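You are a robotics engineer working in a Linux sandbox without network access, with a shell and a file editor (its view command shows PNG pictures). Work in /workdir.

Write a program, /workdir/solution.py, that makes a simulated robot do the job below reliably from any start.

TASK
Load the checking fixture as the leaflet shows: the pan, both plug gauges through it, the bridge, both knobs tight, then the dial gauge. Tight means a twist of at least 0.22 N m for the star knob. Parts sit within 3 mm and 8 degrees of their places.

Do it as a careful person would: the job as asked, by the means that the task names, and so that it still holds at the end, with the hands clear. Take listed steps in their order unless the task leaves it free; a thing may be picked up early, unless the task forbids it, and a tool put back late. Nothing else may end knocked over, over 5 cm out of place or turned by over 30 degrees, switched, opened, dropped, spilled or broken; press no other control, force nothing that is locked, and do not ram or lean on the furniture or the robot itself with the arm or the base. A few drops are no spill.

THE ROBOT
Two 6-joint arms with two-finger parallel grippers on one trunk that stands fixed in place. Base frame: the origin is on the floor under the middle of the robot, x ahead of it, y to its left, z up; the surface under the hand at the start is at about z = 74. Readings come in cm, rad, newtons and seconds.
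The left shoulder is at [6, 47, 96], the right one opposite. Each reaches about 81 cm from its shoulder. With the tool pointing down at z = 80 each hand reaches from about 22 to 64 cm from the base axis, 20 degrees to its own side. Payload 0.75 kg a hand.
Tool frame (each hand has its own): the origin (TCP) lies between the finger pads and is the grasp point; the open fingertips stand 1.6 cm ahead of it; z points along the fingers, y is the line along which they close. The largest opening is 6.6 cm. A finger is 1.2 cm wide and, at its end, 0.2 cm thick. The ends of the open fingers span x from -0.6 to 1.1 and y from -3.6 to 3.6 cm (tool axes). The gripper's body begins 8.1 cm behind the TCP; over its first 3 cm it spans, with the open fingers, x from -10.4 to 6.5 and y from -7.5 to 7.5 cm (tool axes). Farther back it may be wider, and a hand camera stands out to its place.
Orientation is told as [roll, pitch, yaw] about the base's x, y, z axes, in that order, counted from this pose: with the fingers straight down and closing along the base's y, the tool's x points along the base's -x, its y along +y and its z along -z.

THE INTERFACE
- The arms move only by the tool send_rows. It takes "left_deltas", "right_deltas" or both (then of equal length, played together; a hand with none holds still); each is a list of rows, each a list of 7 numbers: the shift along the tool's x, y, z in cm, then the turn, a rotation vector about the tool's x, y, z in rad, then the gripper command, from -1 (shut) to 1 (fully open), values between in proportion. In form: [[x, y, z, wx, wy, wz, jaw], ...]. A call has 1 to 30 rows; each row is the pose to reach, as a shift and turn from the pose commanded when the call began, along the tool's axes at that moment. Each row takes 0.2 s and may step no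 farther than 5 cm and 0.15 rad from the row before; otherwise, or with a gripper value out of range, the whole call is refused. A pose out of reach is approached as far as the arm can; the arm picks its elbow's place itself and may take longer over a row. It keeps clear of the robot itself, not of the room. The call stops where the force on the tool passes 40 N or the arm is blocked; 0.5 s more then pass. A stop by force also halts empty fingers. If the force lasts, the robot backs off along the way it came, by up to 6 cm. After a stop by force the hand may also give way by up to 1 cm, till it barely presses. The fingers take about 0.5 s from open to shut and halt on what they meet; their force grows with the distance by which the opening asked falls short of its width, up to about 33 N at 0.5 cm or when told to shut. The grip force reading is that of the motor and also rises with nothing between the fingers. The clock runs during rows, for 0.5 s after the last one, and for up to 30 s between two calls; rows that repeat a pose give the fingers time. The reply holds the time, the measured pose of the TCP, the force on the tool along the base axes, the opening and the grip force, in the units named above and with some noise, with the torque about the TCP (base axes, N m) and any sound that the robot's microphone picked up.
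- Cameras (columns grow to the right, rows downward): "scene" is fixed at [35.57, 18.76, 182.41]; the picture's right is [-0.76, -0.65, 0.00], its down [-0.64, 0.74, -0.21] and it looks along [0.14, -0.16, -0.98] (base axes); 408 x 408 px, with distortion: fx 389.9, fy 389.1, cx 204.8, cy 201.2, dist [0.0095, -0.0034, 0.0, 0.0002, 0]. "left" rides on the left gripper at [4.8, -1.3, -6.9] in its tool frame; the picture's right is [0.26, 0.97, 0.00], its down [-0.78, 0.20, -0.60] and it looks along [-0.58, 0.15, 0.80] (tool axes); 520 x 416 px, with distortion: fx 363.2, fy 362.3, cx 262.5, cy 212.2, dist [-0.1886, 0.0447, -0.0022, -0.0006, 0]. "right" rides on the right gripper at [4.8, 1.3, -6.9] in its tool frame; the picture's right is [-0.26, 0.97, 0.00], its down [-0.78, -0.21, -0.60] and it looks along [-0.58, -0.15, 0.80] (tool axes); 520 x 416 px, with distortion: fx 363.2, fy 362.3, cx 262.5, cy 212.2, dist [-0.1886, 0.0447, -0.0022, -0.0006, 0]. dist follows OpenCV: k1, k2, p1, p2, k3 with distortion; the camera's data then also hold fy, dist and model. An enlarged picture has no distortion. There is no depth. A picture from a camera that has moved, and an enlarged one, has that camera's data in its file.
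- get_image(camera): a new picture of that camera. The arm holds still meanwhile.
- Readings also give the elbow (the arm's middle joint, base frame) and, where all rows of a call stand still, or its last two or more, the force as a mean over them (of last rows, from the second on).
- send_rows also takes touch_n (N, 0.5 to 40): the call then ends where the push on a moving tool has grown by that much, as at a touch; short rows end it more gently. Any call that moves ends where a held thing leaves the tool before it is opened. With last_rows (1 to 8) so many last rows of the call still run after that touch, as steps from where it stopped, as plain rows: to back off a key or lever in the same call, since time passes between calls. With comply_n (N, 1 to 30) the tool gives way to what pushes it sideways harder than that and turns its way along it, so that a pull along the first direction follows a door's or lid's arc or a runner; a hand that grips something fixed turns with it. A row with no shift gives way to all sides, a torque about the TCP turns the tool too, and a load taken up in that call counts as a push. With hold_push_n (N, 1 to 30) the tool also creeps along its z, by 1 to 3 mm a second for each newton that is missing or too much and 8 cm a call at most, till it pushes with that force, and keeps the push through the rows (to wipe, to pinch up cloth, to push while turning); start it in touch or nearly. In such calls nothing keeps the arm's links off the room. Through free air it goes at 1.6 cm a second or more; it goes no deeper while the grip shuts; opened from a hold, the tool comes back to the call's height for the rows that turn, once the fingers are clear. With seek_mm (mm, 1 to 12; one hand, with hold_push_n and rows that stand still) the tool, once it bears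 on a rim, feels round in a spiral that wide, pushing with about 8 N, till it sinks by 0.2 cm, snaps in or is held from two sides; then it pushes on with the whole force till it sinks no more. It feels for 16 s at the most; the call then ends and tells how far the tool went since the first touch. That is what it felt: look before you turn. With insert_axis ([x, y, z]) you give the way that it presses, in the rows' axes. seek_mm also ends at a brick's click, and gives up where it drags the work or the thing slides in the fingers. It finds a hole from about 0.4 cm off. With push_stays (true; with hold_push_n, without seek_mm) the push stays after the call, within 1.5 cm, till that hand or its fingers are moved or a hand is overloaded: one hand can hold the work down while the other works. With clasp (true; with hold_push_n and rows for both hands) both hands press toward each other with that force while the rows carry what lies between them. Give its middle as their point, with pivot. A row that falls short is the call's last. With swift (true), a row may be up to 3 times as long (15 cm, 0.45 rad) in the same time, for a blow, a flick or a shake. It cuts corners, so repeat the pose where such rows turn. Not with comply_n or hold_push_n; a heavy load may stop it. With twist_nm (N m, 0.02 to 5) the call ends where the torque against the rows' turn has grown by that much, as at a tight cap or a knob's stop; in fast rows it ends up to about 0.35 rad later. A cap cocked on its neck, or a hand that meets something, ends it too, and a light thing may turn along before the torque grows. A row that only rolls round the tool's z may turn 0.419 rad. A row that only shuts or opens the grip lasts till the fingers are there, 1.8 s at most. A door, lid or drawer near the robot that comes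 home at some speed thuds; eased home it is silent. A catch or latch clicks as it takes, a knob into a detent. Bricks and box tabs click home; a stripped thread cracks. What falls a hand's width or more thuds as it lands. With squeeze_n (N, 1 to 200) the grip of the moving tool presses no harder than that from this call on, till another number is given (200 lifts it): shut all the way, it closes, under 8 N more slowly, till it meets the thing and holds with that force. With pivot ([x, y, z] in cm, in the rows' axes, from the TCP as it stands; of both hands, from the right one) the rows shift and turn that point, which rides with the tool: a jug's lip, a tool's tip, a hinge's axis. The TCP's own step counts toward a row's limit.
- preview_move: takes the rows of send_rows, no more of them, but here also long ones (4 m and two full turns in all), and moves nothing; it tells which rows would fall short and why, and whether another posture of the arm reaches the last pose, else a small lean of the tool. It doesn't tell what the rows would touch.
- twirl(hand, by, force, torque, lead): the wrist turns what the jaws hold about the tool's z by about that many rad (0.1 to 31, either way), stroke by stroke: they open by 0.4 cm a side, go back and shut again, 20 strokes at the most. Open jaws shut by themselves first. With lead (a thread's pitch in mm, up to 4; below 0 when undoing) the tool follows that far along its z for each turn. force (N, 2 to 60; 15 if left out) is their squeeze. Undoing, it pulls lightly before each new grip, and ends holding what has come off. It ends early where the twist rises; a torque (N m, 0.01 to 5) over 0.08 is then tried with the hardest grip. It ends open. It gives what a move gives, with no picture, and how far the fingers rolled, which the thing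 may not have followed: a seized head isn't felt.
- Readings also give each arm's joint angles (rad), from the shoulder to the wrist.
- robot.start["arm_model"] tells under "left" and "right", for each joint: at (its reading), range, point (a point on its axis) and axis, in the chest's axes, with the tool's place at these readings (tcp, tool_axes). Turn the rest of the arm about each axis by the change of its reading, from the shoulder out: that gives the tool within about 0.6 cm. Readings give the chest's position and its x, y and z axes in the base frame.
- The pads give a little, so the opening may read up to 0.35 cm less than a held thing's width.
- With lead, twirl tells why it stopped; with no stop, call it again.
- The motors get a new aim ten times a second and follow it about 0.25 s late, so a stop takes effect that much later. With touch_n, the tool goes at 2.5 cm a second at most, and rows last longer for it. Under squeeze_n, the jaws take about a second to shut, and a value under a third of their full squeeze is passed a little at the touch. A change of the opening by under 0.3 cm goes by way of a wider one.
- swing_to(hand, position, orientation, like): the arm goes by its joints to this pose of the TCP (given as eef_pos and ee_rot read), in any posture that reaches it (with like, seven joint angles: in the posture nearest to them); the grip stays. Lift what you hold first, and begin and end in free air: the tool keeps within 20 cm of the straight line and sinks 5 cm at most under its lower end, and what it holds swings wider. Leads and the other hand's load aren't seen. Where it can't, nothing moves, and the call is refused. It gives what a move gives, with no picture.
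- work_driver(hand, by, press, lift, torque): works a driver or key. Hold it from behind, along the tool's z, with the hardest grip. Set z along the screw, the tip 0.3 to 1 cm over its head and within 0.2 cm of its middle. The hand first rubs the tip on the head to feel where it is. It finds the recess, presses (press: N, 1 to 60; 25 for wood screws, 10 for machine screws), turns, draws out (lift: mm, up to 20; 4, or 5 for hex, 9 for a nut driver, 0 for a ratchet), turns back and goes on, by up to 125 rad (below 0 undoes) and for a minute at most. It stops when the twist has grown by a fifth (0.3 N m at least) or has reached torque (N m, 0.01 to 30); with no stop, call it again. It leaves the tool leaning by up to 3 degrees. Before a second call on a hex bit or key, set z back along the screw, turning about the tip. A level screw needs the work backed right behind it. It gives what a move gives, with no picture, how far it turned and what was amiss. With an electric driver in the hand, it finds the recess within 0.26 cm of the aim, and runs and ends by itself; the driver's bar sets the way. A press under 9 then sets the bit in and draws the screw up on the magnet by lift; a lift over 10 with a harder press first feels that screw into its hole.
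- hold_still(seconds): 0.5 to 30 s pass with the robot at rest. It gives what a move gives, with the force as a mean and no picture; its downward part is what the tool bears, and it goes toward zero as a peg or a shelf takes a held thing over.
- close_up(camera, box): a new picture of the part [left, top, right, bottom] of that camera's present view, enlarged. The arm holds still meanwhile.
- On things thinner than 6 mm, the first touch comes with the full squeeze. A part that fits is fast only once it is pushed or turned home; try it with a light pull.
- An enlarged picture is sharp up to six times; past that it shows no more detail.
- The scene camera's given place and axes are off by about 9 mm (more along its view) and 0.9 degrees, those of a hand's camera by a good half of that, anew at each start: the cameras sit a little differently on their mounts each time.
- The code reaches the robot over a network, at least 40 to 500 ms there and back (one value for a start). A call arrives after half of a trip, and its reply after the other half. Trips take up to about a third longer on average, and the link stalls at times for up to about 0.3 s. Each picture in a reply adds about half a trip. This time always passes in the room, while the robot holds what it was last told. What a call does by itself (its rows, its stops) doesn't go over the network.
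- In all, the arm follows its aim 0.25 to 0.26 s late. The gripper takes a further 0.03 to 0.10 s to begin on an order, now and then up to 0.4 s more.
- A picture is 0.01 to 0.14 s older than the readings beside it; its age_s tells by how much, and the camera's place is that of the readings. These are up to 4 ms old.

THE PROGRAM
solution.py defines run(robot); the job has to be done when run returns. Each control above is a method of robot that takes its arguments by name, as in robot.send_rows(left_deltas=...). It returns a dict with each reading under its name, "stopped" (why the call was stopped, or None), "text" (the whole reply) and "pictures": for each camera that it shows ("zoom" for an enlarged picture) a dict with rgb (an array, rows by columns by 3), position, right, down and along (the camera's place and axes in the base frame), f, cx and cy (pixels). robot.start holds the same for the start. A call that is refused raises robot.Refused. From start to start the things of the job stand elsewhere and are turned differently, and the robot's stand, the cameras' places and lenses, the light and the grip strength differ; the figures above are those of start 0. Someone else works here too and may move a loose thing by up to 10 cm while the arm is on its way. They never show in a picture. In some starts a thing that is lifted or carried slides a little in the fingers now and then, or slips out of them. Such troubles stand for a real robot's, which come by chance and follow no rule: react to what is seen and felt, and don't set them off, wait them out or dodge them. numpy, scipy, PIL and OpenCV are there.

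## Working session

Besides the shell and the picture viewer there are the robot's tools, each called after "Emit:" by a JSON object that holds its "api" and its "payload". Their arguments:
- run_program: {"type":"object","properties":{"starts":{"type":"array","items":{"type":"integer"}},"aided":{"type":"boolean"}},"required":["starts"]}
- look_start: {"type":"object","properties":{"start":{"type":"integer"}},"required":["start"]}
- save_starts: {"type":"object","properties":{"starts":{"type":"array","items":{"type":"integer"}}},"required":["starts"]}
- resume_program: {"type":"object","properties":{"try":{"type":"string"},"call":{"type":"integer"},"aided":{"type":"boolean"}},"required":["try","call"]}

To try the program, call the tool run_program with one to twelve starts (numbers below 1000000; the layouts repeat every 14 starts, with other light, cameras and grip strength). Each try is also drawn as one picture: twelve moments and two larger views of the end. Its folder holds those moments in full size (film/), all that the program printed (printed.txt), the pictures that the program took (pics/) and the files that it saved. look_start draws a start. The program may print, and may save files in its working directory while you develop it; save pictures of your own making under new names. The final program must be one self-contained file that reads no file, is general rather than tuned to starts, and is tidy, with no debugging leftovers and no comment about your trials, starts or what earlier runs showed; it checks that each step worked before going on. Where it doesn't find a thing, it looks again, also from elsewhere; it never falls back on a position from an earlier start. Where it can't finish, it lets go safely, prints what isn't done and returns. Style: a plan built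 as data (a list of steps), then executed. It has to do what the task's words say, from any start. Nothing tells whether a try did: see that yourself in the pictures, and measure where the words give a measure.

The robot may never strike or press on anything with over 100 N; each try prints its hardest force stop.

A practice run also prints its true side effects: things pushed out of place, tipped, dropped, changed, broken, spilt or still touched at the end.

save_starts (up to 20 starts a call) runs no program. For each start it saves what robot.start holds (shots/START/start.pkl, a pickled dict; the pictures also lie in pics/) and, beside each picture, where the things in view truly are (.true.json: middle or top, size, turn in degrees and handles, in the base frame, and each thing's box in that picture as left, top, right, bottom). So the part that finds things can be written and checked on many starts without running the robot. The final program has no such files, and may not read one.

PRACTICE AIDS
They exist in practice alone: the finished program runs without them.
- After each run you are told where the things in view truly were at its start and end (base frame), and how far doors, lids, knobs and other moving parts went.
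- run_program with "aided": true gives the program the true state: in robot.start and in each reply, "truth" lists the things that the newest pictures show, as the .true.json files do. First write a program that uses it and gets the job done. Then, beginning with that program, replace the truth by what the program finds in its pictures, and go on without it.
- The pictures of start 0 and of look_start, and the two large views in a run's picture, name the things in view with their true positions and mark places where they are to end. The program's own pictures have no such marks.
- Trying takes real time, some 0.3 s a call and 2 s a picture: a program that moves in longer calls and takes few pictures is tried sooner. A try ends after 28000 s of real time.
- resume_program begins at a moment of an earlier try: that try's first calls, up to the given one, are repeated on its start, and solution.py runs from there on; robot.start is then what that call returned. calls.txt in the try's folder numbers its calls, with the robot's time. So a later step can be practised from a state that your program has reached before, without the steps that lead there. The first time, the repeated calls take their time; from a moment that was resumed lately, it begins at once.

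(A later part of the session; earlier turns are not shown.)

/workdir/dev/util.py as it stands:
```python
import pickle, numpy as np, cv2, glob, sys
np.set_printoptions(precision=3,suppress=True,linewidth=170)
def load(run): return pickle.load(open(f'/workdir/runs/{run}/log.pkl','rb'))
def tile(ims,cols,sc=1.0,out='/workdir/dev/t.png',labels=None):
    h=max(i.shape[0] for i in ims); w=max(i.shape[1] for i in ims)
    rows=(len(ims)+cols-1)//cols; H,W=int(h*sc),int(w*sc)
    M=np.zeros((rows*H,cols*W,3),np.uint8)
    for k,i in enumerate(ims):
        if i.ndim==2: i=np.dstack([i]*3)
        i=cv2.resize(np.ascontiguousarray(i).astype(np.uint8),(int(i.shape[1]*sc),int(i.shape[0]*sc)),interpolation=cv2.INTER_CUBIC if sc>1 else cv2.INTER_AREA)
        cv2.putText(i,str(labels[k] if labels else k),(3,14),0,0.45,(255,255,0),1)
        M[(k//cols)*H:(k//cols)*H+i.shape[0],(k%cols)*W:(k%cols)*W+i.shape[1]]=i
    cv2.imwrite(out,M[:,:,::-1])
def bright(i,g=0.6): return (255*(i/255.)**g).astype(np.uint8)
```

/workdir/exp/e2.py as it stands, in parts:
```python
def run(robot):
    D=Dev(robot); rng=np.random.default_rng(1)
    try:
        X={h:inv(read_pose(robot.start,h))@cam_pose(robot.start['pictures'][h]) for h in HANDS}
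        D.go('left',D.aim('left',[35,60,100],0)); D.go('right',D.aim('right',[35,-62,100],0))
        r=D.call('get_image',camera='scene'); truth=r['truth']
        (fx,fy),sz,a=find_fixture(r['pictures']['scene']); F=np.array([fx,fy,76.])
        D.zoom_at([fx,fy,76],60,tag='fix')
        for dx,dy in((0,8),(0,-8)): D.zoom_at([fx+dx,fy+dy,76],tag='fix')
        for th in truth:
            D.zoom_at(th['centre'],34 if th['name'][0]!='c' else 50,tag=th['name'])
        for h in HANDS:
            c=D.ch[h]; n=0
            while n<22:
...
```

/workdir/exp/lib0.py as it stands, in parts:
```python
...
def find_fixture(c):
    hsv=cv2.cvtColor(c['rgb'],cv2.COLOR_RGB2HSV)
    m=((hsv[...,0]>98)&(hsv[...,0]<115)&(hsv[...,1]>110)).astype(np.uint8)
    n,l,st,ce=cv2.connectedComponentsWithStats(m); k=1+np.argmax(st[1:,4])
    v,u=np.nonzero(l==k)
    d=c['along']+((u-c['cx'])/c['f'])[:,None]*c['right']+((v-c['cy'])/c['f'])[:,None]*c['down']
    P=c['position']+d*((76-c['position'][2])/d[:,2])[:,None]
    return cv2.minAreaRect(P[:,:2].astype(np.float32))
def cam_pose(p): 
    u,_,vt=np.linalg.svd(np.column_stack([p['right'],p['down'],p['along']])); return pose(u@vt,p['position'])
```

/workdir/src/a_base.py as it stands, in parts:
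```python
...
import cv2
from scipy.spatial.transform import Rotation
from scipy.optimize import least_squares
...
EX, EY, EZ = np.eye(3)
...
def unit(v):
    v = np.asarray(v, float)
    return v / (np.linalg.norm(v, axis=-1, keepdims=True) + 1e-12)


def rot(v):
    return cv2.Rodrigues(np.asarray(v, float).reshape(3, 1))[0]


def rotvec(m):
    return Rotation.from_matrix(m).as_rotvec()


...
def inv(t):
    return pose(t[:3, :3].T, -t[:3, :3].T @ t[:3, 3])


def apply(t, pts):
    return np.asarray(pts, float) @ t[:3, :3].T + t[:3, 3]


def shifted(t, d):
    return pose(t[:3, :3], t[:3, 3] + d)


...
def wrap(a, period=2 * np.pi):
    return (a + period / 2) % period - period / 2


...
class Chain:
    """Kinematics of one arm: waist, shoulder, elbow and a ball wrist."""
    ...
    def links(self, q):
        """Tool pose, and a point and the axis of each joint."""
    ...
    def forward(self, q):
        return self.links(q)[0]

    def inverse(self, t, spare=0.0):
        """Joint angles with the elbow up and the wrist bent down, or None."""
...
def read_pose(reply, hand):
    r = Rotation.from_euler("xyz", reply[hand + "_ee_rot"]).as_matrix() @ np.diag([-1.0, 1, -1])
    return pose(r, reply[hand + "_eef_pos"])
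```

View /workdir/dev/t.png

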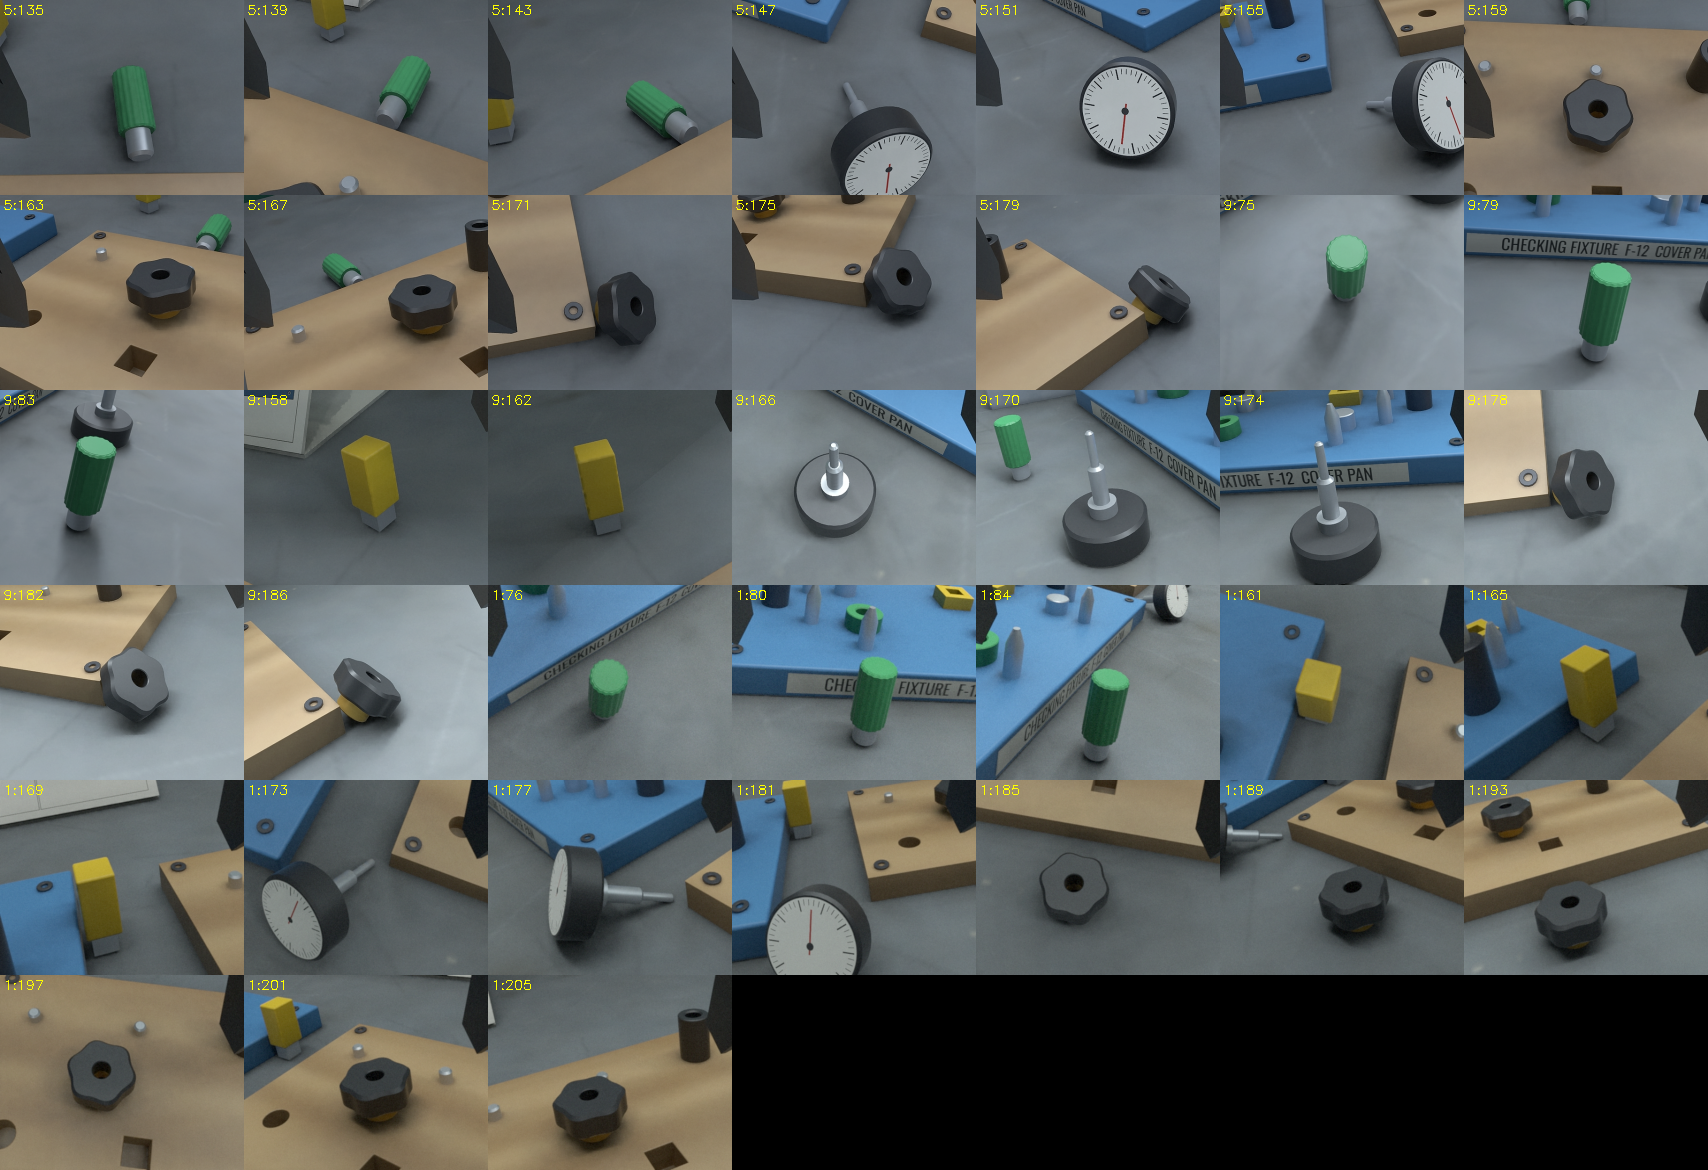

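```bash
cd /workdir && cat > src/b_solids.py <<'E'


# ---------------------------------------------------------------- solid models
MATERIALS = ["table", "steel", "white", "black", "finger", "hole", "any",
             "blue", "green", "yellow", "orange", "wood", "brass"]
MAT = {name: i for i, name in enumerate(MATERIALS)}


def lathe(material, profile, at=(0, 0)):
    """Cones along z through the (radius, z) points of a profile."""
    return [(material, np.array([*at, z0, z1, r0, r1], float))
            for (r0, z0), (r1, z1) in zip(profile, profile[1:]) if z1 > z0]


def slab(material, profile, at=(0, 0)):
    """Rectangular pieces along z through the (half x, half y, z) points of a profile."""
    return [(material, np.array([[at[0] + i * x, at[1] + j * y, z] for x, y, z in pair
                                 for i in (-1, 1) for j in (-1, 1)], float))
            for pair in zip(profile, profile[1:])]


def disc(material, radius, z, at=(0, 0), layer=1):
    return lathe(material, [(radius, z), (radius, z + 0.003 * layer)], at)


def patch(material, half, z, at=(0, 0), layer=1):
    return slab(material, [(half, half, z), (half, half, z + 0.003 * layer)], at)


class Shape:
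    """A union of convex pieces (cones and polyhedra) with points along their edges."""

    def __init__(self, pieces, step=0.25):
        self.step = step
        cones = [(m, p) for m, p in pieces if p.ndim == 1]
        hulls = [(m, p) for m, p in pieces if p.ndim == 2]
        self.cones = np.array([p for _, p in cones]).reshape(-1, 6)
        self.material = np.array([MAT[m] for m, _ in cones + hulls])
        planes, edges = [], {}
        for x, y, z0, z1, r0, r1 in self.cones:
            for r, z in ((r0, z0), (r1, z1))[int(z1 - z0 < 0.02):]:
                a = np.linspace(0, 2 * np.pi, max(10, int(2 * np.pi * r / step)), endpoint=False)
                out = np.column_stack([np.cos(a), np.sin(a), 0 * a])
                edges[x, y, z, r] = ([x, y, z] + r * out, np.cross(EZ, out))
        for _, corners in hulls:
            faces = np.unique(ConvexHull(corners).equations.round(5), axis=0)
            planes.append(faces)
            on = np.abs(corners @ faces[:, :3].T + faces[:, 3]) < 1e-3
            if np.ptp(corners[:, 2]) < 0.02:
                on[corners[:, 2] < corners[:, 2].max()] = False
            for i, j in zip(*np.nonzero(np.triu(on.astype(int) @ on.T >= 2, 1))):
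                a, b = corners[i], corners[j]
                length = np.linalg.norm(b - a)
                n = int(round(min(length / step, 8 + length / step / 3)))
                if n:
                    s = (np.arange(n)[:, None] + 0.5) / n
                    edges[tuple((a + b).round(3))] = (a + s * (b - a), np.tile((b - a) / length, (n, 1)))
        most = max([len(p) for p in planes], default=1)
        self.planes = np.array([np.vstack([p, p[[0] * (most - len(p))]]) for p in planes]).reshape(-1, most, 4)
        self.points = np.vstack([p for p, _ in edges.values()])
        self.tangents = np.vstack([t for _, t in edges.values()])
        self.centre = (self.points.min(0) + self.points.max(0)) / 2
        self.radius = np.linalg.norm(self.points - self.centre, axis=1).max() + step
        counts = np.round((self.cones[:, 3] - self.cones[:, 2]) / step).astype(int)
        self.flanks = np.repeat(self.cones, counts, axis=0)
        self.along = np.concatenate([(np.arange(n) + 0.5) / n for n in counts] + [[]])

    def outline(self, eye):
        """Edge points and their tangents, with the cones' flanks as seen from the eye."""
        x, y, z0, z1, r0, r1 = self.flanks.T
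        slope = (r1 - r0) / (z1 - z0)
        c = (r0 + slope * (eye[2] - z0)) / (np.hypot(eye[0] - x, eye[1] - y) + 1e-9)
        ok = np.abs(c) < 1
        r, z = r0 + (r1 - r0) * self.along, z0 + (z1 - z0) * self.along
        points, tangents = [self.points], [self.tangents]
        for side in (-1, 1):
            a = np.arctan2(eye[1] - y, eye[0] - x) + side * np.arccos(np.clip(c, -1, 1))
            points.append(np.column_stack([x + r * np.cos(a), y + r * np.sin(a), z])[ok])
            tangents.append(np.column_stack([slope * np.cos(a), slope * np.sin(a), 1 + 0 * a])[ok])
        return np.vstack(points), np.vstack(tangents)

    def cast(self, eye, rays):
        """Distance to the first hit of each ray (inf for none) and the material there."""
        hits = []
        with np.errstate(all="ignore"):
            if len(self.cones):
                x, y, z0, z1, r0, r1 = self.cones.T
                dx, dy, dz = (rays[:, i, None] + 1e-12 for i in range(3))
                ta, tb = (z0 - eye[2]) / dz, (z1 - eye[2]) / dz
                ta, tb = np.minimum(ta, tb), np.maximum(ta, tb)
                slope = (r1 - r0) / (z1 - z0)
                ox, oy, r, dr = eye[0] - x, eye[1] - y, r0 + slope * (eye[2] - z0), slope * dz
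                a, b, c = dx * dx + dy * dy - dr * dr, ox * dx + oy * dy - r * dr, ox * ox + oy * oy - r * r
                t = (-b - np.sqrt(b * b - a * c)) / a
                t = np.where((t >= ta) & (t <= tb), t, np.inf)
                hits.append(np.where((a * ta + 2 * b) * ta + c <= 0, ta, t))
            if len(self.planes):
                rate = self.planes[..., :3] @ rays.T + 1e-12
                t = -(self.planes[..., :3] @ eye + self.planes[..., 3])[..., None] / rate
                enter, leave = np.where(rate < 0, t, -np.inf).max(1), np.where(rate > 0, t, np.inf).min(1)
                hits.append(np.where(enter <= leave, enter, np.inf).T)
        hits = np.hstack(hits)
        hits[hits <= 0] = np.inf
        return hits.min(1), self.material[hits.argmin(1)]

    def distance(self, pts):
        """About how far points lie outside the shape (negative inside)."""
        out = np.full(len(pts), np.inf)
        if len(self.cones):
            x, y, z0, z1, r0, r1 = self.cones.T
            z = pts[:, 2:]
            side = np.hypot(pts[:, :1] - x, pts[:, 1:2] - y) - r0 - (r1 - r0) * np.clip((z - z0) / (z1 - z0), 0, 1)
            end = np.maximum(z0 - z, z - z1)
            out = np.where((side > 0) & (end > 0), np.hypot(side, end), np.maximum(side, end)).min(1)
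        if len(self.planes):
            out = np.minimum(out, (self.planes[..., :3] @ pts.T + self.planes[..., 3:]).max(1).min(0))
        return out


class Body:
    """A frame, perhaps with a shape, placed in the room or on another body."""

    def __init__(self, shape=None, local=None, parent=None):
        self.shape, self.parent = shape, parent
        self.local = np.eye(4) if local is None else local

    @property
    def pose(self):
        return self.local if self.parent is None else self.parent.pose @ self.local

    def lineage(self):
        return [self] + ([] if self.parent is None else self.parent.lineage())

    def attach(self, parent):
        t = self.pose
        self.parent, self.local = parent, t if parent is None else inv(parent.pose) @ t


def cast(bodies, eye, rays):
    """Distance, material and index of the body that each ray meets first (-1: none)."""
    depth = np.full(len(rays), np.inf)
    material, which = np.zeros(len(rays), int), np.full(len(rays), -1)
    for k, body in enumerate(bodies):
        t = body.pose
        local_eye, local_rays = (eye - t[:3, 3]) @ t[:3, :3], rays @ t[:3, :3]
        to = body.shape.centre - local_eye
        near = np.nonzero(to @ to - (local_rays @ to) ** 2 < body.shape.radius ** 2)[0]
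        if len(near):
            d, m = body.shape.cast(local_eye, local_rays[near])
            first = d < depth[near]
            depth[near[first]], material[near[first]], which[near[first]] = d[first], m[first], k
    return depth, material, which
E
sed -i 's/^from scipy.spatial.transform import Rotation/from scipy.spatial import ConvexHull\nfrom scipy.spatial.transform import Rotation/' src/a_base.py
cat > src/d_vision.py <<'E'


# ---------------------------------------------------------------- fitting models to pictures
# Paint as (log red/green, log blue/green): its hue, the spread of that, and its least strength.
PAINT = {"blue": ((-0.56, 0.42), 0.45, 0.36), "green": ((-0.8, -0.58), 0.4, 0.25),
         "yellow": ((0.17, -1.25), 0.3, 0.45), "orange": ((0.62, -0.95), 0.3, 0.62),
         "wood": ((0.24, -0.36), 0.4, 0.18), "brass": ((0.28, -1.0), 0.5, 0.2)}
DARKNESS = np.array([{"hole": 2, "black": 1, "finger": 1, "white": -1}.get(m, 0) for m in MATERIALS])


def step_up(x, at, width):
    return 0.5 + 0.5 * np.tanh((x - at) / width)


class View:
    """An undistorted picture and the body of the camera that took it."""

    def __init__(self, rgb, f, centre, camera, tint=(0.0, 0.0)):
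        self.rgb, self.f, self.centre, self.camera, self.tint = rgb, f, np.array(centre, float), camera, tint
        self.size = np.array(rgb.shape[1::-1])
        self.smooth = cv2.GaussianBlur(rgb.astype(np.float32), (0, 0), 0.8)
        log = np.log(self.smooth + 10)
        self.light = np.log(self.smooth.mean(2) + 10)
        self.chroma = np.dstack([log[..., 0] - log[..., 1], log[..., 2] - log[..., 1]]) - np.float32(tint)
        strength = np.hypot(self.chroma[..., 0], self.chroma[..., 1])
        hue = np.arctan2(self.chroma[..., 1], self.chroma[..., 0])
        self.like = np.ones((len(MATERIALS),) + hue.shape, np.float32)
        for name, ((u, v), spread, least) in PAINT.items():
            off = np.abs(wrap(hue - float(np.arctan2(v, u))))
            self.like[MAT[name]] = step_up(strength, least, least / 3) * step_up(-off, -spread, spread / 3)
        self.smaller = {}

    def shrunk(self, by):
        if by == 1:
            return self
        if by not in self.smaller:
            w, h = self.size // by
            rgb = cv2.resize(self.rgb[:h * by, :w * by], (w, h), interpolation=cv2.INTER_AREA)
            self.smaller[by] = View(rgb, self.f / by, (self.centre + 0.5) / by - 0.5, self.camera, self.tint)
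        self.smaller[by].camera = self.camera
        return self.smaller[by]

    @property
    def eye(self):
        return self.camera.pose[:3, 3]

    def project(self, pts):
        p = apply(inv(self.camera.pose), pts)
        return self.centre + self.f * p[..., :2] / np.maximum(p[..., 2:], 1e-3)

    def rays(self, uv):
        d = (np.asarray(uv, float) - self.centre) / self.f
        return unit(np.concatenate([d, np.ones_like(d[..., :1])], -1)) @ self.camera.pose[:3, :3].T

    def on_level(self, uv, z):
        d = self.rays(uv)
        return self.eye + d * ((z - self.eye[2]) / d[..., 2:])

    def inside(self, uv, margin=0):
        return ((uv >= margin) & (uv <= self.size - 1 - margin)).all(-1)

    def border(self, a, b, mat_a, mat_b):
        """How well (0 to 1) pixels a and b look like two sides of a border between these materials."""
        def index(uv):
            uv = np.rint(uv).astype(np.int32)
            return np.clip(uv[..., 1], 0, self.size[1] - 1) * self.size[0] + np.clip(uv[..., 0], 0, self.size[0] - 1)
        a, b = index(a), index(b)
        light, chroma, like = self.light.ravel(), self.chroma.view(np.complex64).ravel(), self.like.ravel()
        mat_a, mat_b = mat_a[:, None], mat_b[:, None]
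        lighter = light[a] - light[b]
        contrast = lighter ** 2 + np.abs(chroma[a] - chroma[b]) ** 2
        score = contrast / (contrast + 0.03)
        order = np.sign(DARKNESS[mat_b] - DARKNESS[mat_a]).astype(np.float32)
        score *= np.clip(1 + 6 * order * lighter, 0.1, 1)
        for own, other, mat, beside in ((a, b, mat_a, mat_b), (b, a, mat_b, mat_a)):
            score *= 0.15 + 0.85 * like[mat * light.size + own]
            exclusive = (mat >= MAT["blue"]) & (beside != MAT["hole"]) & (beside != MAT["any"])
            score *= 1 - np.float32(0.6) * exclusive * like[mat * light.size + other]
        return score


class Edges:
    """The borders between materials that a body should show in a view."""

    def __init__(self, view, body, scene, side=2.0):
        t, eye = body.pose, view.eye
        local, tangents = body.shape.outline(apply(inv(t), eye))
        pts = apply(t, local)
        uv = view.project(pts)
        keep = view.inside(uv, 3)
        local, pts, uv = local[keep], pts[keep], uv[keep]
        along = unit(view.project(pts + 0.01 * tangents[keep] @ t[:3, :3].T) - uv)
        normal = along[:, ::-1] * [1, -1]
        bodies = [body] + [b for b in scene if b is not body]
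        rays = view.rays(np.vstack([uv, uv - side * normal, uv + side * normal,
                                    uv - 0.1 * normal, uv + 0.1 * normal]))
        depth, material, _ = (x.reshape(5, -1) for x in cast(bodies, eye, rays))
        keep = (depth[0] > np.linalg.norm(pts - eye, axis=1) - 0.04) & (material[1] != material[2])
        keep &= (material[3] == material[1]) & (material[4] == material[2])
        keep &= (DARKNESS[material[1]] != 1) | (DARKNESS[material[2]] != 1)
        self.view, self.body, self.side = view, body, side
        self.local, self.uv, self.normal = local[keep], uv[keep], normal[keep]
        self.mat_a, self.mat_b = material[1, keep], material[2, keep]

    def scores(self, shifts, pick=slice(None)):
        """Border scores of the points, moved by shifts (pixels)."""
        uv, d = self.uv[pick, None] + shifts, self.side * self.normal[pick, None]
        return self.view.border(uv - d, uv + d, self.mat_a[pick], self.mat_b[pick])

    def search(self, reach):
        """Finds the likeliest three borders along each point's normal."""
        s = np.arange(-reach - 2, reach + 3)
        shifts = s[None, :, None] * self.normal[:, None]
        along = (self.normal[:, ::-1] * [1, -1])[:, None]
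        colour = sum(cv2.remap(self.view.smooth, (self.uv[:, None] + shifts + k * along).astype(np.float32), None,
                               cv2.INTER_LINEAR, borderMode=cv2.BORDER_REPLICATE) for k in (-1.5, 0, 1.5))
        slope = np.linalg.norm(colour[:, 2:] - colour[:, :-2], axis=2)
        before, here, after = slope[:, :-2], slope[:, 1:-1], slope[:, 2:]
        score = self.scores(shifts[:, 2:-2]) * ((here >= before) & (here > after))
        place = s[2:-2] + np.clip(0.5 * (after - before) / (2 * here - before - after + 1e-6), -0.5, 0.5)
        best = np.argsort(-score, axis=1)[:, :3]
        self.score, self.place = np.take_along_axis(score, best, 1), np.take_along_axis(place, best, 1)

    def match(self, spread):
        """Offset (pixels) to the best border near each point as things now stand, and its weight."""
        pts = apply(self.body.pose, self.local)
        off = self.place - ((self.view.project(pts) - self.uv) * self.normal).sum(1)[:, None]
        self.noise = np.hypot(0.5, 0.012 * self.view.f / np.linalg.norm(pts - self.view.eye, axis=1))
        weight = self.score / (1 + (off / np.maximum(spread, 2.5 * self.noise)[:, None]) ** 2) ** 2
        best = weight.argmax(1)[:, None]
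        return pts, np.take_along_axis(off, best, 1)[:, 0], np.take_along_axis(weight, best, 1)[:, 0]


def support(view, body, scene):
    """Share of the body's expected borders that the view shows, and how many it should show."""
    edges = Edges(view, body, scene)
    if not len(edges.uv):
        return 0.0, 0
    edges.search(4)
    return float(edges.match(2.0)[2].mean()), len(edges.uv)


def slide(view, bodies, scene, reach, most=250):
    """The shift in the picture (up to reach pixels) that suits the bodies' borders best, and its score."""
    shifts = np.mgrid[-reach:reach + 1, -reach:reach + 1].reshape(2, -1).T
    sets = [Edges(view, body, scene, 1.3) for body in bodies]
    count = sum(len(e.uv) for e in sets)
    if count < 6:
        return np.zeros(2), 0.0
    score = np.vstack([e.scores(shifts[None], slice(None, None, 1 + count // most)) for e in sets]).mean(0)
    return shifts[score.argmax()].astype(float), float(score.max())


def fit(pairs, scene, free, reaches=(10, 5, 3)):
    """Moves the free bodies until the (view, body) pairs agree with the pictures.

    free maps a body to how far it may be off: three shifts and three turns along its own axes.
    Returns what the pictures alone tell about those numbers (an information matrix)."""
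    slot = {body: 6 * i for i, body in enumerate(free)}
    origin = {body: body.local.copy() for body in free}
    stiffness = 1 / np.concatenate([np.asarray(s, float) for s in free.values()]) ** 2
    told = np.zeros((len(stiffness),) * 2)
    for reach in reaches:
        sets = [e for e in (Edges(view, body, scene) for view, body in pairs) if len(e.uv)]
        for edges in sets:
            edges.search(reach)
        for spread in reach * np.array([1.0, 0.7, 0.5, 0.35, 0.3]):
            told, pull = np.zeros_like(told), np.zeros(len(told))
            for edges in sets:
                pts, off, weight = edges.match(spread)
                cam = edges.view.camera.pose
                p = apply(inv(cam), pts)
                g = np.column_stack([edges.normal, -(edges.normal * p[:, :2]).sum(1) / p[:, 2]])
                g = (g * edges.view.f / p[:, 2:]) @ cam[:3, :3].T
                jac = np.zeros((len(pts), len(told)))
                for sign, line in ((1, edges.body.lineage()), (-1, edges.view.camera.lineage())):
                    for body in line:
                        if body in slot:
                            t = body.pose
                            rows = np.hstack([g @ t[:3, :3], np.cross(pts - t[:3, 3], g) @ t[:3, :3]])
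                            jac[:, slot[body]:slot[body] + 6] += sign * rows
                weight = weight ** 1.5 / (2 * edges.noise) ** 2
                told += jac.T @ (jac * weight[:, None])
                pull += jac.T @ (off * weight)
            moved = np.concatenate([twist(inv(origin[body]) @ body.local) for body in free])
            step = np.linalg.solve(told + np.diag(stiffness), pull - stiffness * moved)
            for body, i in slot.items():
                body.local = body.local @ pose(rot(step[i + 3:i + 6]), step[i:i + 3])
    return told
E
python3 - <<'E'
import re
s=open('/workdir/src/a_base.py').read()
s=s.replace('''def apply(t, pts):''','''def twist(t):
    return np.concatenate([t[:3, 3], rotvec(t[:3, :3])])


def apply(t, pts):''')
open('/workdir/src/a_base.py','w').write(s)
E
cat > dev/ba0.py <<'E'
import sys; sys.path.insert(0,'/workdir/dev')
from util import *
for f in ('a_base','b_solids','d_vision'): exec(open(f'/workdir/src/{f}.py').read())
exec(open('/workdir/exp/lib0.py').read())
L=load('004_start5')
pics=[l['reply']['pictures']['zoom'] for l in L[1:] if l['name']=='close_up']
p=pics[0]; v=View(p['rgb'],p['f'],(p['cx'],p['cy']),Body(None,cam_pose(p)))
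def bp(u,w,z): return v.on_level(np.array([u,w])/1.3,z)
c=np.array([bp(307,38,76),bp(499,176,76),bp(230,517,76),bp(33,357,76)]); o=c.mean(0); print(c-o,o)
for n,u,w,z in [('screw',308,62,76.1),('screw',470,179,76.1),('sq',278,182,77),('rd',256,340,77),('pad',352,228,77),('pad',180,292,77),('pin',245,146,78.8),('pin',312,134,78.8),('pin',377,181,78.8),('pin',381,247,78.8),('pin',285,365,78.8),('pin',214,378,78.8),('pin',149,327,78.8),('pin',148,260,78.8),('stud',366,105,82.6),('stud',144,371,82.6)]:
    print(n,(bp(u,w,z)-o)[:2])
E
python3 dev/ba0.py
```

```text
[[  8.301 -13.883   0.   ]
 [ -7.944 -14.063   0.   ]
 [ -8.406  13.977   0.   ]
 [  8.05   13.97    0.   ]] [51.432 -6.36  76.   ]
screw [  7.101 -12.541]
screw [ -6.585 -12.689]
sq [ 2.977 -4.548]
rd [-2.681  4.452]
pad [-2.801 -5.082]
pad [3.167 5.033]
pin [ 5.694 -4.757]
pin [ 2.813 -8.06 ]
pin [-2.503 -8.148]
pin [-5.462 -4.86 ]
pin [-5.543  4.767]
pin [-2.609  8.106]
pin [2.686 8.135]
pin [5.594 4.885]
stud [  0.253 -10.716]
stud [ 0.03 10.65]
```

```bash
cd /workdir && cat > dev/shapefit.py <<'E'
import sys; sys.path.insert(0,'/workdir/dev')
from util import *
for f in ('a_base','b_solids','d_vision'): exec(open(f'/workdir/src/{f}.py').read())
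exec(open('/workdir/exp/lib0.py').read())
from scipy.spatial import cKDTree
def mkview(p): return View(p['rgb'],p['f'],(p['cx']-.5,p['cy']-.5),Body(None,cam_pose(p)))
def overlay(view,bodies,scene,sc=2,allpts=False):
    im=cv2.resize(bright(view.rgb,.75),None,fx=sc,fy=sc,interpolation=cv2.INTER_CUBIC)
    for b in bodies:
        e=Edges(view,b,scene)
        if not len(e.uv): continue
        e.search(4); w=e.match(2.0)[2]
        for p,k in zip(e.uv,w):
            cv2.circle(im,tuple(np.round(((p+.5)*sc-.5)*16).astype(int)),16,(0,255,255) if k>.3 else (255,0,0),-1,cv2.LINE_AA,4)
    return im
def nudge(view,body,scene,reach,by):
    s=view.shrunk(by); d,sc=slide(s,[body],scene,reach)
    c=apply(body.pose,body.shape.centre); uv=s.project(c)
    c2=s.eye+s.rays(uv+d)*np.linalg.norm(c-s.eye); body.local=shifted(body.local,c2-c); return sc
def shapefit(make,par,items,fixed=(),iters=6,reach=(6,5,4,3,3,3),sig=[3,3,3,.2,.2,.2]):
    """items: list of (view, body, scene); bodies may be shared between views"""
    names=[k for k in par if k not in fixed]; bodies=list({id(b):b for _,b,_ in items}.values())
    for it in range(iters):
        S=make(par); Sd=[make({**par,k:par[k]+1e-5}) for k in names]
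        n=len(names); H=np.zeros((n+6*len(bodies),)*2); g_=np.zeros(len(H)); res=[]
        for b in bodies: b.shape=S
        for v,b,scene in items:
            e=Edges(v,b,scene)
            if len(e.uv)<5: continue
            rc=reach[min(it,len(reach)-1)]
            e.search(rc); pts,off,w=e.match(rc*.5); t=b.pose; eye=apply(inv(t),v.eye)
            base=S.outline(eye)[0]; idx=cKDTree(base).query(e.local)[1]
            cam=v.camera.pose; p=apply(inv(cam),pts)
            g=np.column_stack([e.normal,-(e.normal*p[:,:2]).sum(1)/p[:,2]]); g=(g*v.f/p[:,2:])@cam[:3,:3].T
            J=np.zeros((len(pts),n+6))
            for j,s in enumerate(Sd):
                o=s.outline(eye)[0]
                q=o[cKDTree(o).query(e.local)[1]] if len(o)!=len(base) else o[idx]
                d=(q-e.local)/1e-5; d[np.abs(d).max(1)>20]=0
                J[:,j]=((d@t[:3,:3].T)*g).sum(1)
            J[:,n:]=np.hstack([g@t[:3,:3],np.cross(pts-t[:3,3],g)@t[:3,:3]])
            k=[id(x) for x in bodies].index(id(b)); ix=np.r_[0:n,n+6*k:n+6*k+6]
            ww=w**1.5/e.noise**2; H[np.ix_(ix,ix)]+=J.T@(J*ww[:,None]); g_[ix]+=J.T@(off*ww); res.append(w.mean())
        P=np.diag(np.r_[np.ones(n)/.1**2,np.tile(1/np.array(sig)**2,len(bodies))])
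        st=np.linalg.solve(H+P,g_)
        for k,d in zip(names,st): par[k]+=d
        for k,b in enumerate(bodies):
            s=st[n+6*k:n+6*k+6]; b.local=b.local@pose(rot(s[3:]),s[:3])
    sd=np.sqrt(np.diag(np.linalg.inv(H+P)))
    print('support',np.round(np.mean(res),3),' '.join(f'{k}={par[k]:.3f}'+(f'(±{s:.2f})' if s>.01 else '') for k,s in zip(names,sd)))
    for b in bodies: b.shape=make(par)
    return par
E
cat > dev/fit_fix.py <<'E'
from shapefit import *
def make(p):
    g=type('P',(),p); H=g.H
    s=slab('blue',[(g.X,g.Y,0),(g.X,g.Y,H-g.bev),(g.X-g.bev,g.Y-g.bev,H)])
    for i in (-1,1):
        s+=lathe('black',[(g.post_r,H),(g.post_r,g.post_z)],(0,i*g.post_y))
        s+=lathe('steel',[(g.stud_r,g.post_z),(g.stud_r,g.stud_z0),(g.stud_r1,g.stud_z)],(0,i*g.post_y))
        s+=lathe('steel',[(g.pad_r,H),(g.pad_r,g.bz)],(i*g.pad_x,i*g.pad_y))
        for j in (-1,1):
            s+=lathe('any',[(g.scr_r,H),(g.scr_r,g.scr_z)],(i*g.scr_x,j*g.scr_y))
            for at in ((i*g.pax,j*g.pay),(i*g.pbx,j*g.pby)):
                s+=lathe('steel',[(g.pin_r,H),(g.pin_r,g.pin_z0),(g.pin_r1,g.pin_z)],at)
    s+=lathe('green',[(g.gr,H),(g.gr,g.bz)],(g.gx,g.gy))+disc('hole',g.ghole,g.bz,(g.gx,g.gy))
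    s+=slab('yellow',[(g.yr,g.yr,H),(g.yr,g.yr,g.bz)],(g.yx,g.yy))+patch('hole',g.yhole,g.bz,(g.yx,g.yy))
    return Shape(s,0.3)
par=dict(X=8.2,Y=14,H=1.8,bev=.06,post_r=1.0,post_z=6.2,post_y=10.7,stud_r=.4,stud_z0=8.4,stud_r1=.3,stud_z=8.6,pad_r=.8,bz=2.8,pad_x=3,pad_y=5.1,scr_r=.45,scr_z=1.86,scr_x=6.9,scr_y=12.6,pax=5.55,pay=4.8,pbx=2.65,pby=8.1,pin_r=.45,pin_z0=3.5,pin_r1=.18,pin_z=4.3,gr=1.25,gx=-2.8,gy=4.5,ghole=.65,yr=1.2,yx=2.8,yy=-4.5,yhole=.6)
if __name__=='__main__':
    S=make(par); items=[]; meta=[]
    for s in (5,9,1,12):
        L=load(f'005_start{s}')
        (fx,fy),_,_=find_fixture([l for l in L if l['name']=='get_image'][0]['reply']['pictures']['scene'])
        for i,l in enumerate(L):
            if l.get('tag') not in('kin','fix'): continue
            v=mkview(l['reply']['pictures']['zoom']); b=Body(S,pose(None,[fx,fy,74]))
            nudge(v,b,[],14,6)
            sig=[2,2,2,.1,.1,.1] if l['tag']=='kin' else [2,2,2,.02,.02,.02]
            fit([(v.shrunk(3),b)],[],{b:sig},(8,6,4)); fit([(v,b)],[],{b:sig},(8,5))
            sc=support(v,b,[])[0]; print(round(sc,2),end=' ')
            items.append((v,b,[])); meta.append((s,i,sc))
    good=[it for it,m in zip(items,meta) if m[2]>.3]
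    for k in range(2): shapefit(make,par,good,fixed=['Y'])
    pickle.dump((par,[(m,b.local) for m,(v,b,_) in zip(meta,items)]),open('/workdir/dev/fix.pkl','wb'))
    tile([overlay(v,[b],[]) for v,b,_ in good[1:2]+good[4:40:12]],2,.85)
E
cd dev && time python3 fit_fix.py
```

```text
0.49 0.4 0.38 0.44 0.43 0.45 0.41 0.43 0.44 0.38 0.45 0.46 0.38 0.46 0.44 0.44 0.45 0.49 0.44 0.38 0.41 0.47 0.46 0.39 0.36 0.46 0.46 0.39 0.42 0.4 0.43 0.43 0.4 0.4 0.49 0.37 0.48 0.42 0.43 0.37 0.48 0.4 0.47 0.47 0.43 0.41 0.48 0.52 0.44 0.42 0.41 0.42 0.43 0.4 0.44 0.4 0.43 0.4 0.45 0.41 0.43 0.42 0.32 0.44 0.43 0.46 0.38 0.4 0.42 0.24 0.43 0.43 0.39 0.49 0.41 0.43 0.4 0.35 0.3 0.43 0.52 0.46 0.43 0.44 0.5 0.37 0.5 0.48 0.52 0.48 0.38 0.47 0.53 0.45 0.44 0.31 0.35 0.39 0.43 0.39 0.43 0.39 0.36 0.42 0.42 0.39 0.46 0.39 0.38 0.43 0.28 0.4 0.37 0.39 0.4 0.46 0.41 0.39 0.45 0.39 0.45 0.35 0.4 0.46 0.4 0.44 0.41 0.41 0.41 0.31 0.31 0.37 0.43 0.44 0.43 0.39 0.43 0.31 0.39 0.41 0.44 0.4 0.36 0.3 0.42 0.42 0.45 0.4 0.44 0.4 0.38 0.43 0.41 0.45 0.44 0.29 0.41 0.43 0.47 0.4 0.39 0.44 0.37 0.39 0.45 0.38 0.38 0.4 0.41 0.41 0.32 0.41 0.47 0.43 0.5 0.38 0.45 0.5 0.35 0.45 0.48 0.48 0.44 0.36 0.44 0.48 0.41 0.39 support 0.517 X=8.173 H=1.988 bev=0.055 post_r=0.975 post_z=6.118 post_y=10.649 stud_r=0.387 stud_z0=8.345 stud_r1=0.296 stud_z=8.623 pad_r=0.858 bz=3.174 pad_x=3.014 pad_y=5.021 scr_r=0.434 scr_z=2.095 scr_x=6.833 scr_y=12.557 pax=5.596 pay=4.819 pbx=2.610 pby=8.103 pin_r=0.491 pin_z0=3.833 pin_r1=0.172 pin_z=4.813 gr=1.272 gx=-2.820 gy=4.513 ghole=0.637 yr=1.292 yx=2.819 yy=-4.521 yhole=0.633
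support 0.519 X=8.173 H=1.987 bev=0.056 post_r=0.974 post_z=6.008 post_y=10.648 stud_r=0.388 stud_z0=8.257(±0.01) stud_r1=0.301 stud_z=8.618 pad_r=0.858 bz=3.174 pad_x=3.013 pad_y=5.020 scr_r=0.434 scr_z=2.095 scr_x=6.833 scr_y=12.557 pax=5.595 pay=4.819 pbx=2.610 pby=8.103 pin_r=0.490 pin_z0=3.837 pin_r1=0.172 pin_z=4.813 gr=1.272 gx=-2.819 gy=4.513 ghole=0.637 yr=1.292 yx=2.819 yy=-4.521 yhole=0.633
real	2m22.139s
user	2m6.328s
sys	0m13.125s
```

View /workdir/dev/t.png

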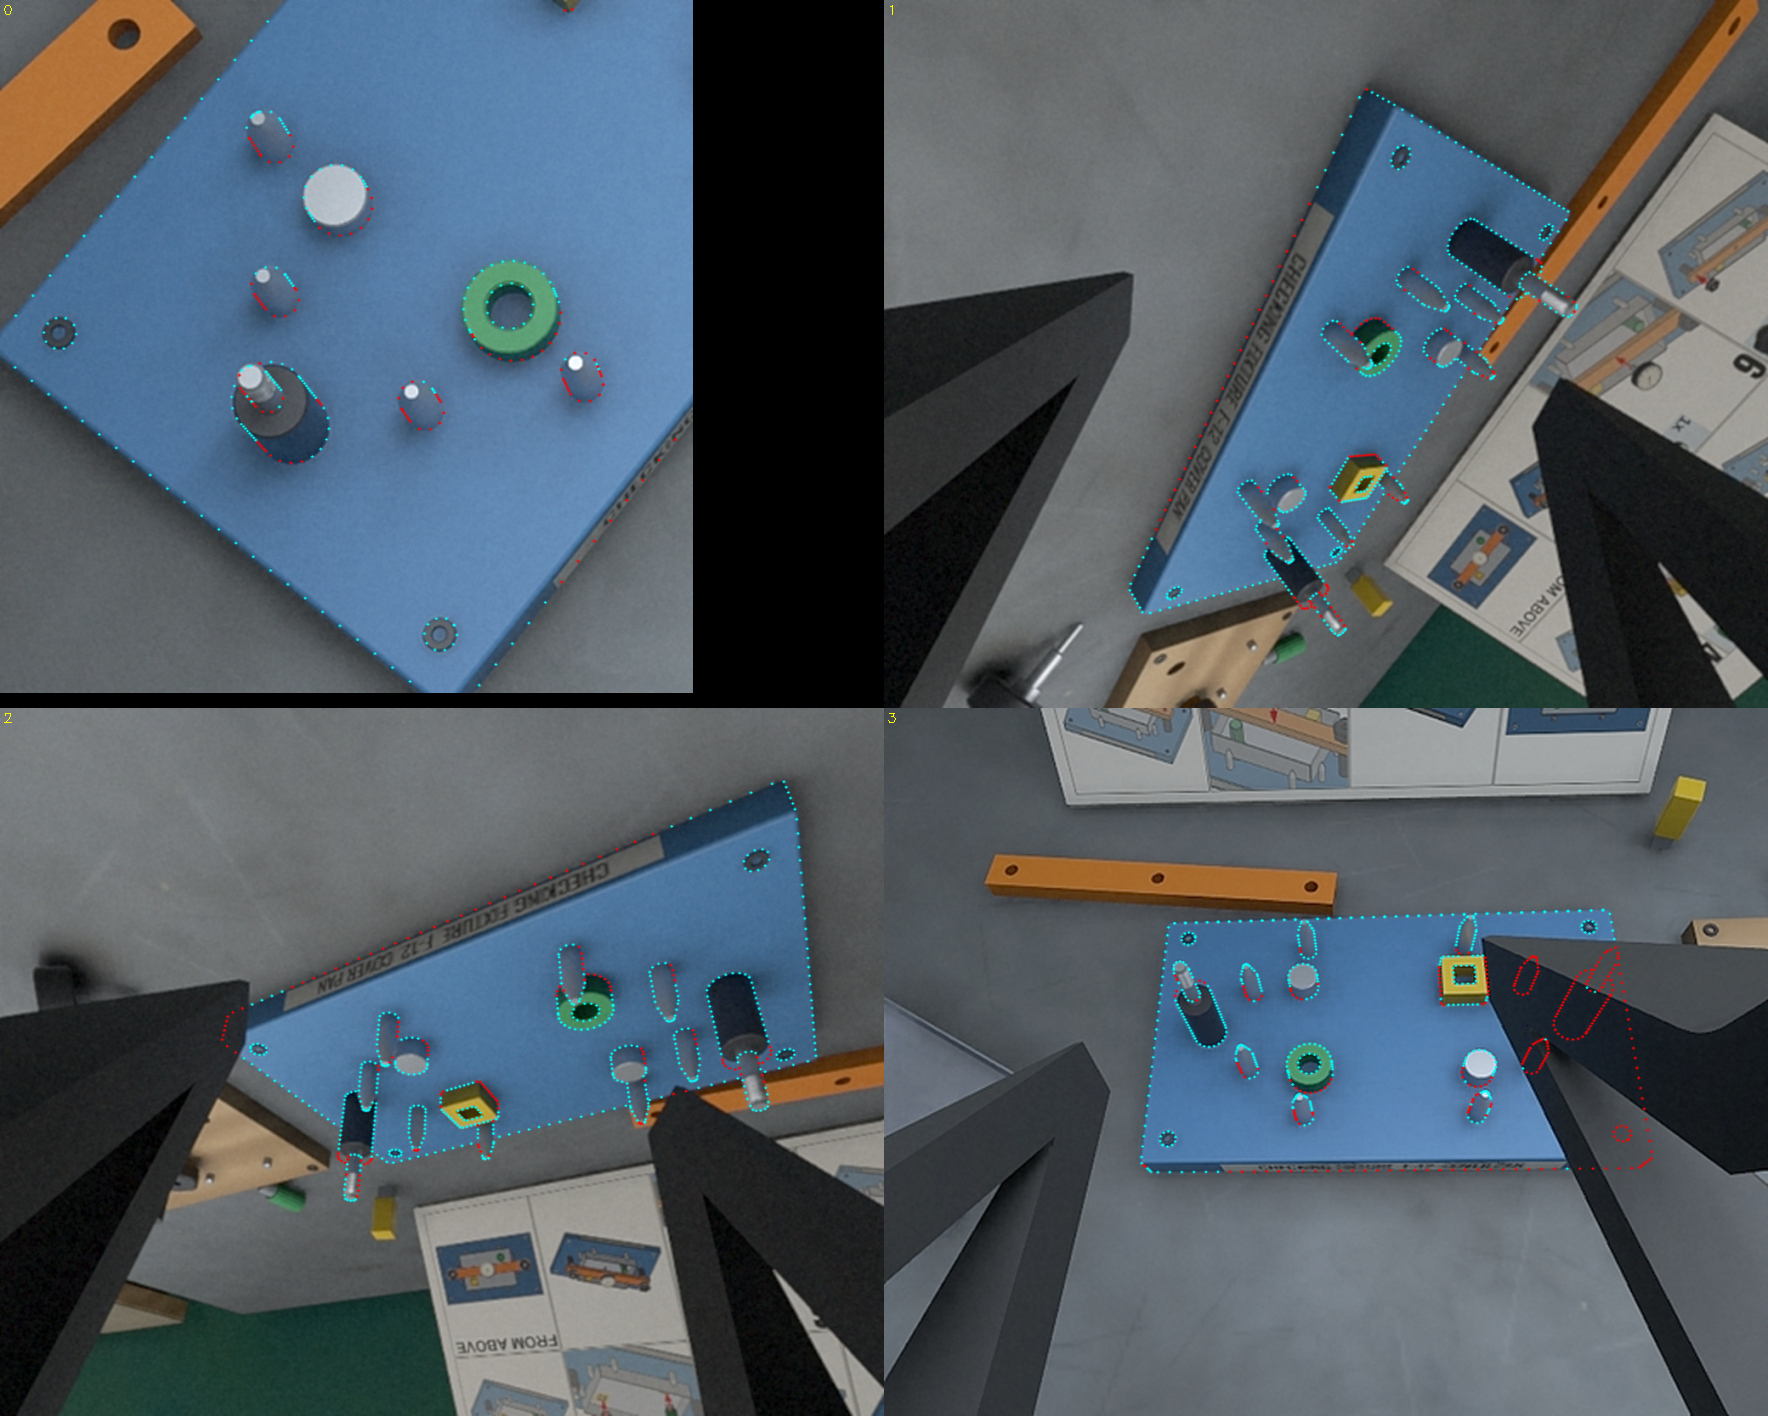

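```bash
cd /workdir/dev && cat > kin.py <<'E'
from shapefit import *
par,poses=pickle.load(open('fix.pkl','rb'))
data={}
for s in (5,9,1,12):
    L=load(f'005_start{s}'); st=L[0]['reply']
    for (s_,i,sc),F in poses:
        if s_!=s or L[i]['tag']!='kin' or sc<.3: continue
        h=L[i]['kw']['camera']; c=Chain(st['arm_model'][h],np.array(st['chest position']))
        C=cam_pose(L[i]['reply']['pictures']['zoom']); X=inv(read_pose(st,h))@cam_pose(st['pictures'][h])
        Cf=inv(F)@C; Cf[:3,3]/=1.004
        T=C@inv(X); q=c.inverse(T); qc=c.inverse(L[i]['cmd'][h])
        k=i-1
        while L[k]['name']=='send_rows': k-=1
        qp=c.inverse(L[k]['cmd'][h])
        data.setdefault((s,h),[]).append(dict(c=c,q=q,T=T,Tf=Cf@inv(X),F=F,qc=qc,sg=np.sign(qc-qp),Tr=read_pose(L[i]['state'],h)))
for k in data:
    for d in data[k]: d['c']=d['c'].__dict__
pickle.dump(data,open('kin.pkl','wb'))
E
python3 kin.py; cat > kin2.py <<'E'
from shapefit import *
data=pickle.load(open('kin.pkl','rb'))
for k in data:
    for d in data[k]:
        c=Chain.__new__(Chain); c.__dict__=d['c']; d['c']=c
def grav(c,q):
    T,P,A=c.links(q)
    ms=[((P[1]+P[2])/2,.8,1),((P[2]+P[3])/2,.9,2),(apply(T,[0,0,-12.5]),.9,5)]
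    tq=np.array([sum(m*np.cross(p-P[j],-EZ)@A[j] for p,m,k in ms if j<=k) for j in range(6)])*.0981
    return tq
def model(x,d,terms):
    c=d['c']; q=d['q'].copy(); i=6; E=np.eye(4)
    for t in terms:
        v=x[i:i+6]; i+=6
        if t=='off': q=q+v
        if t=='sag': q=q+v*grav(c,d['q'])
        if t=='lash': q=q+v*np.tanh(grav(c,d['q'])/.05)
        if t=='dir': q=q+v*d['sg']
        if t=='gain': q=q+v*d['q']
        if t=='sin': q=q+v*np.sin(d['q'])
        if t=='cos': q=q+v*np.cos(d['q'])
        if t=='eye': E=pose(rot(v[3:]),v[:3]*10)
    return pose(rot(x[3:6]),x[:3])@c.forward(q)@E
if __name__=='__main__':
  for k,D in data.items():
    o=np.mean([d['T'][:3,3]-d['Tf'][:3,3] for d in D],0)
    if k[0] in(5,):
        for d in D[:8]: print(d['q'].round(2),(d['Tf'][:3,3]+o-d['T'][:3,3]).round(2),np.degrees(rotvec(d['Tf'][:3,:3]@d['T'][:3,:3].T)).round(1),np.degrees(d['q']-d['qc']).round(2)*d['sg'])
    out=f'{k} {o.round(1)}'
    for terms in (['eye'],['eye','off'],['eye','off','sag'],['eye','off','sag','lash'],['eye','off','sag','dir'],['eye','off','sag','gain'],['eye','off','sag','lash','dir']):
        def res(x,pr=True):
            r=np.array([twist(inv(d['Tf'])@model(x,d,terms))*[1,1,1,20,20,20] for d in D])
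            return np.r_[r.ravel(),x[3:]*.5] if pr else r
        x=least_squares(res,np.r_[-o,np.zeros(3+6*len(terms))],loss='soft_l1',f_scale=.1).x
        r=res(x,False); out+=f' | {terms[-1]} {np.median(np.linalg.norm(r[:,:3],axis=1)):.2f} {np.degrees(np.median(np.linalg.norm(r[:,3:],axis=1))/20):.2f}'
        if terms==['eye','off','sag']: keep=x
    print(out); print('    base',np.degrees(keep[3:6]).round(1),'eye',(keep[6:9]*10).round(2),np.degrees(keep[9:12]).round(1),'off',np.degrees(keep[12:18]).round(1),'sag',np.degrees(keep[18:]).round(2))
E
python3 kin2.py
```

```text
Still running in the background as job /tmp/bash_jobs.1000/9d93122a8659 (pid 1307).
```

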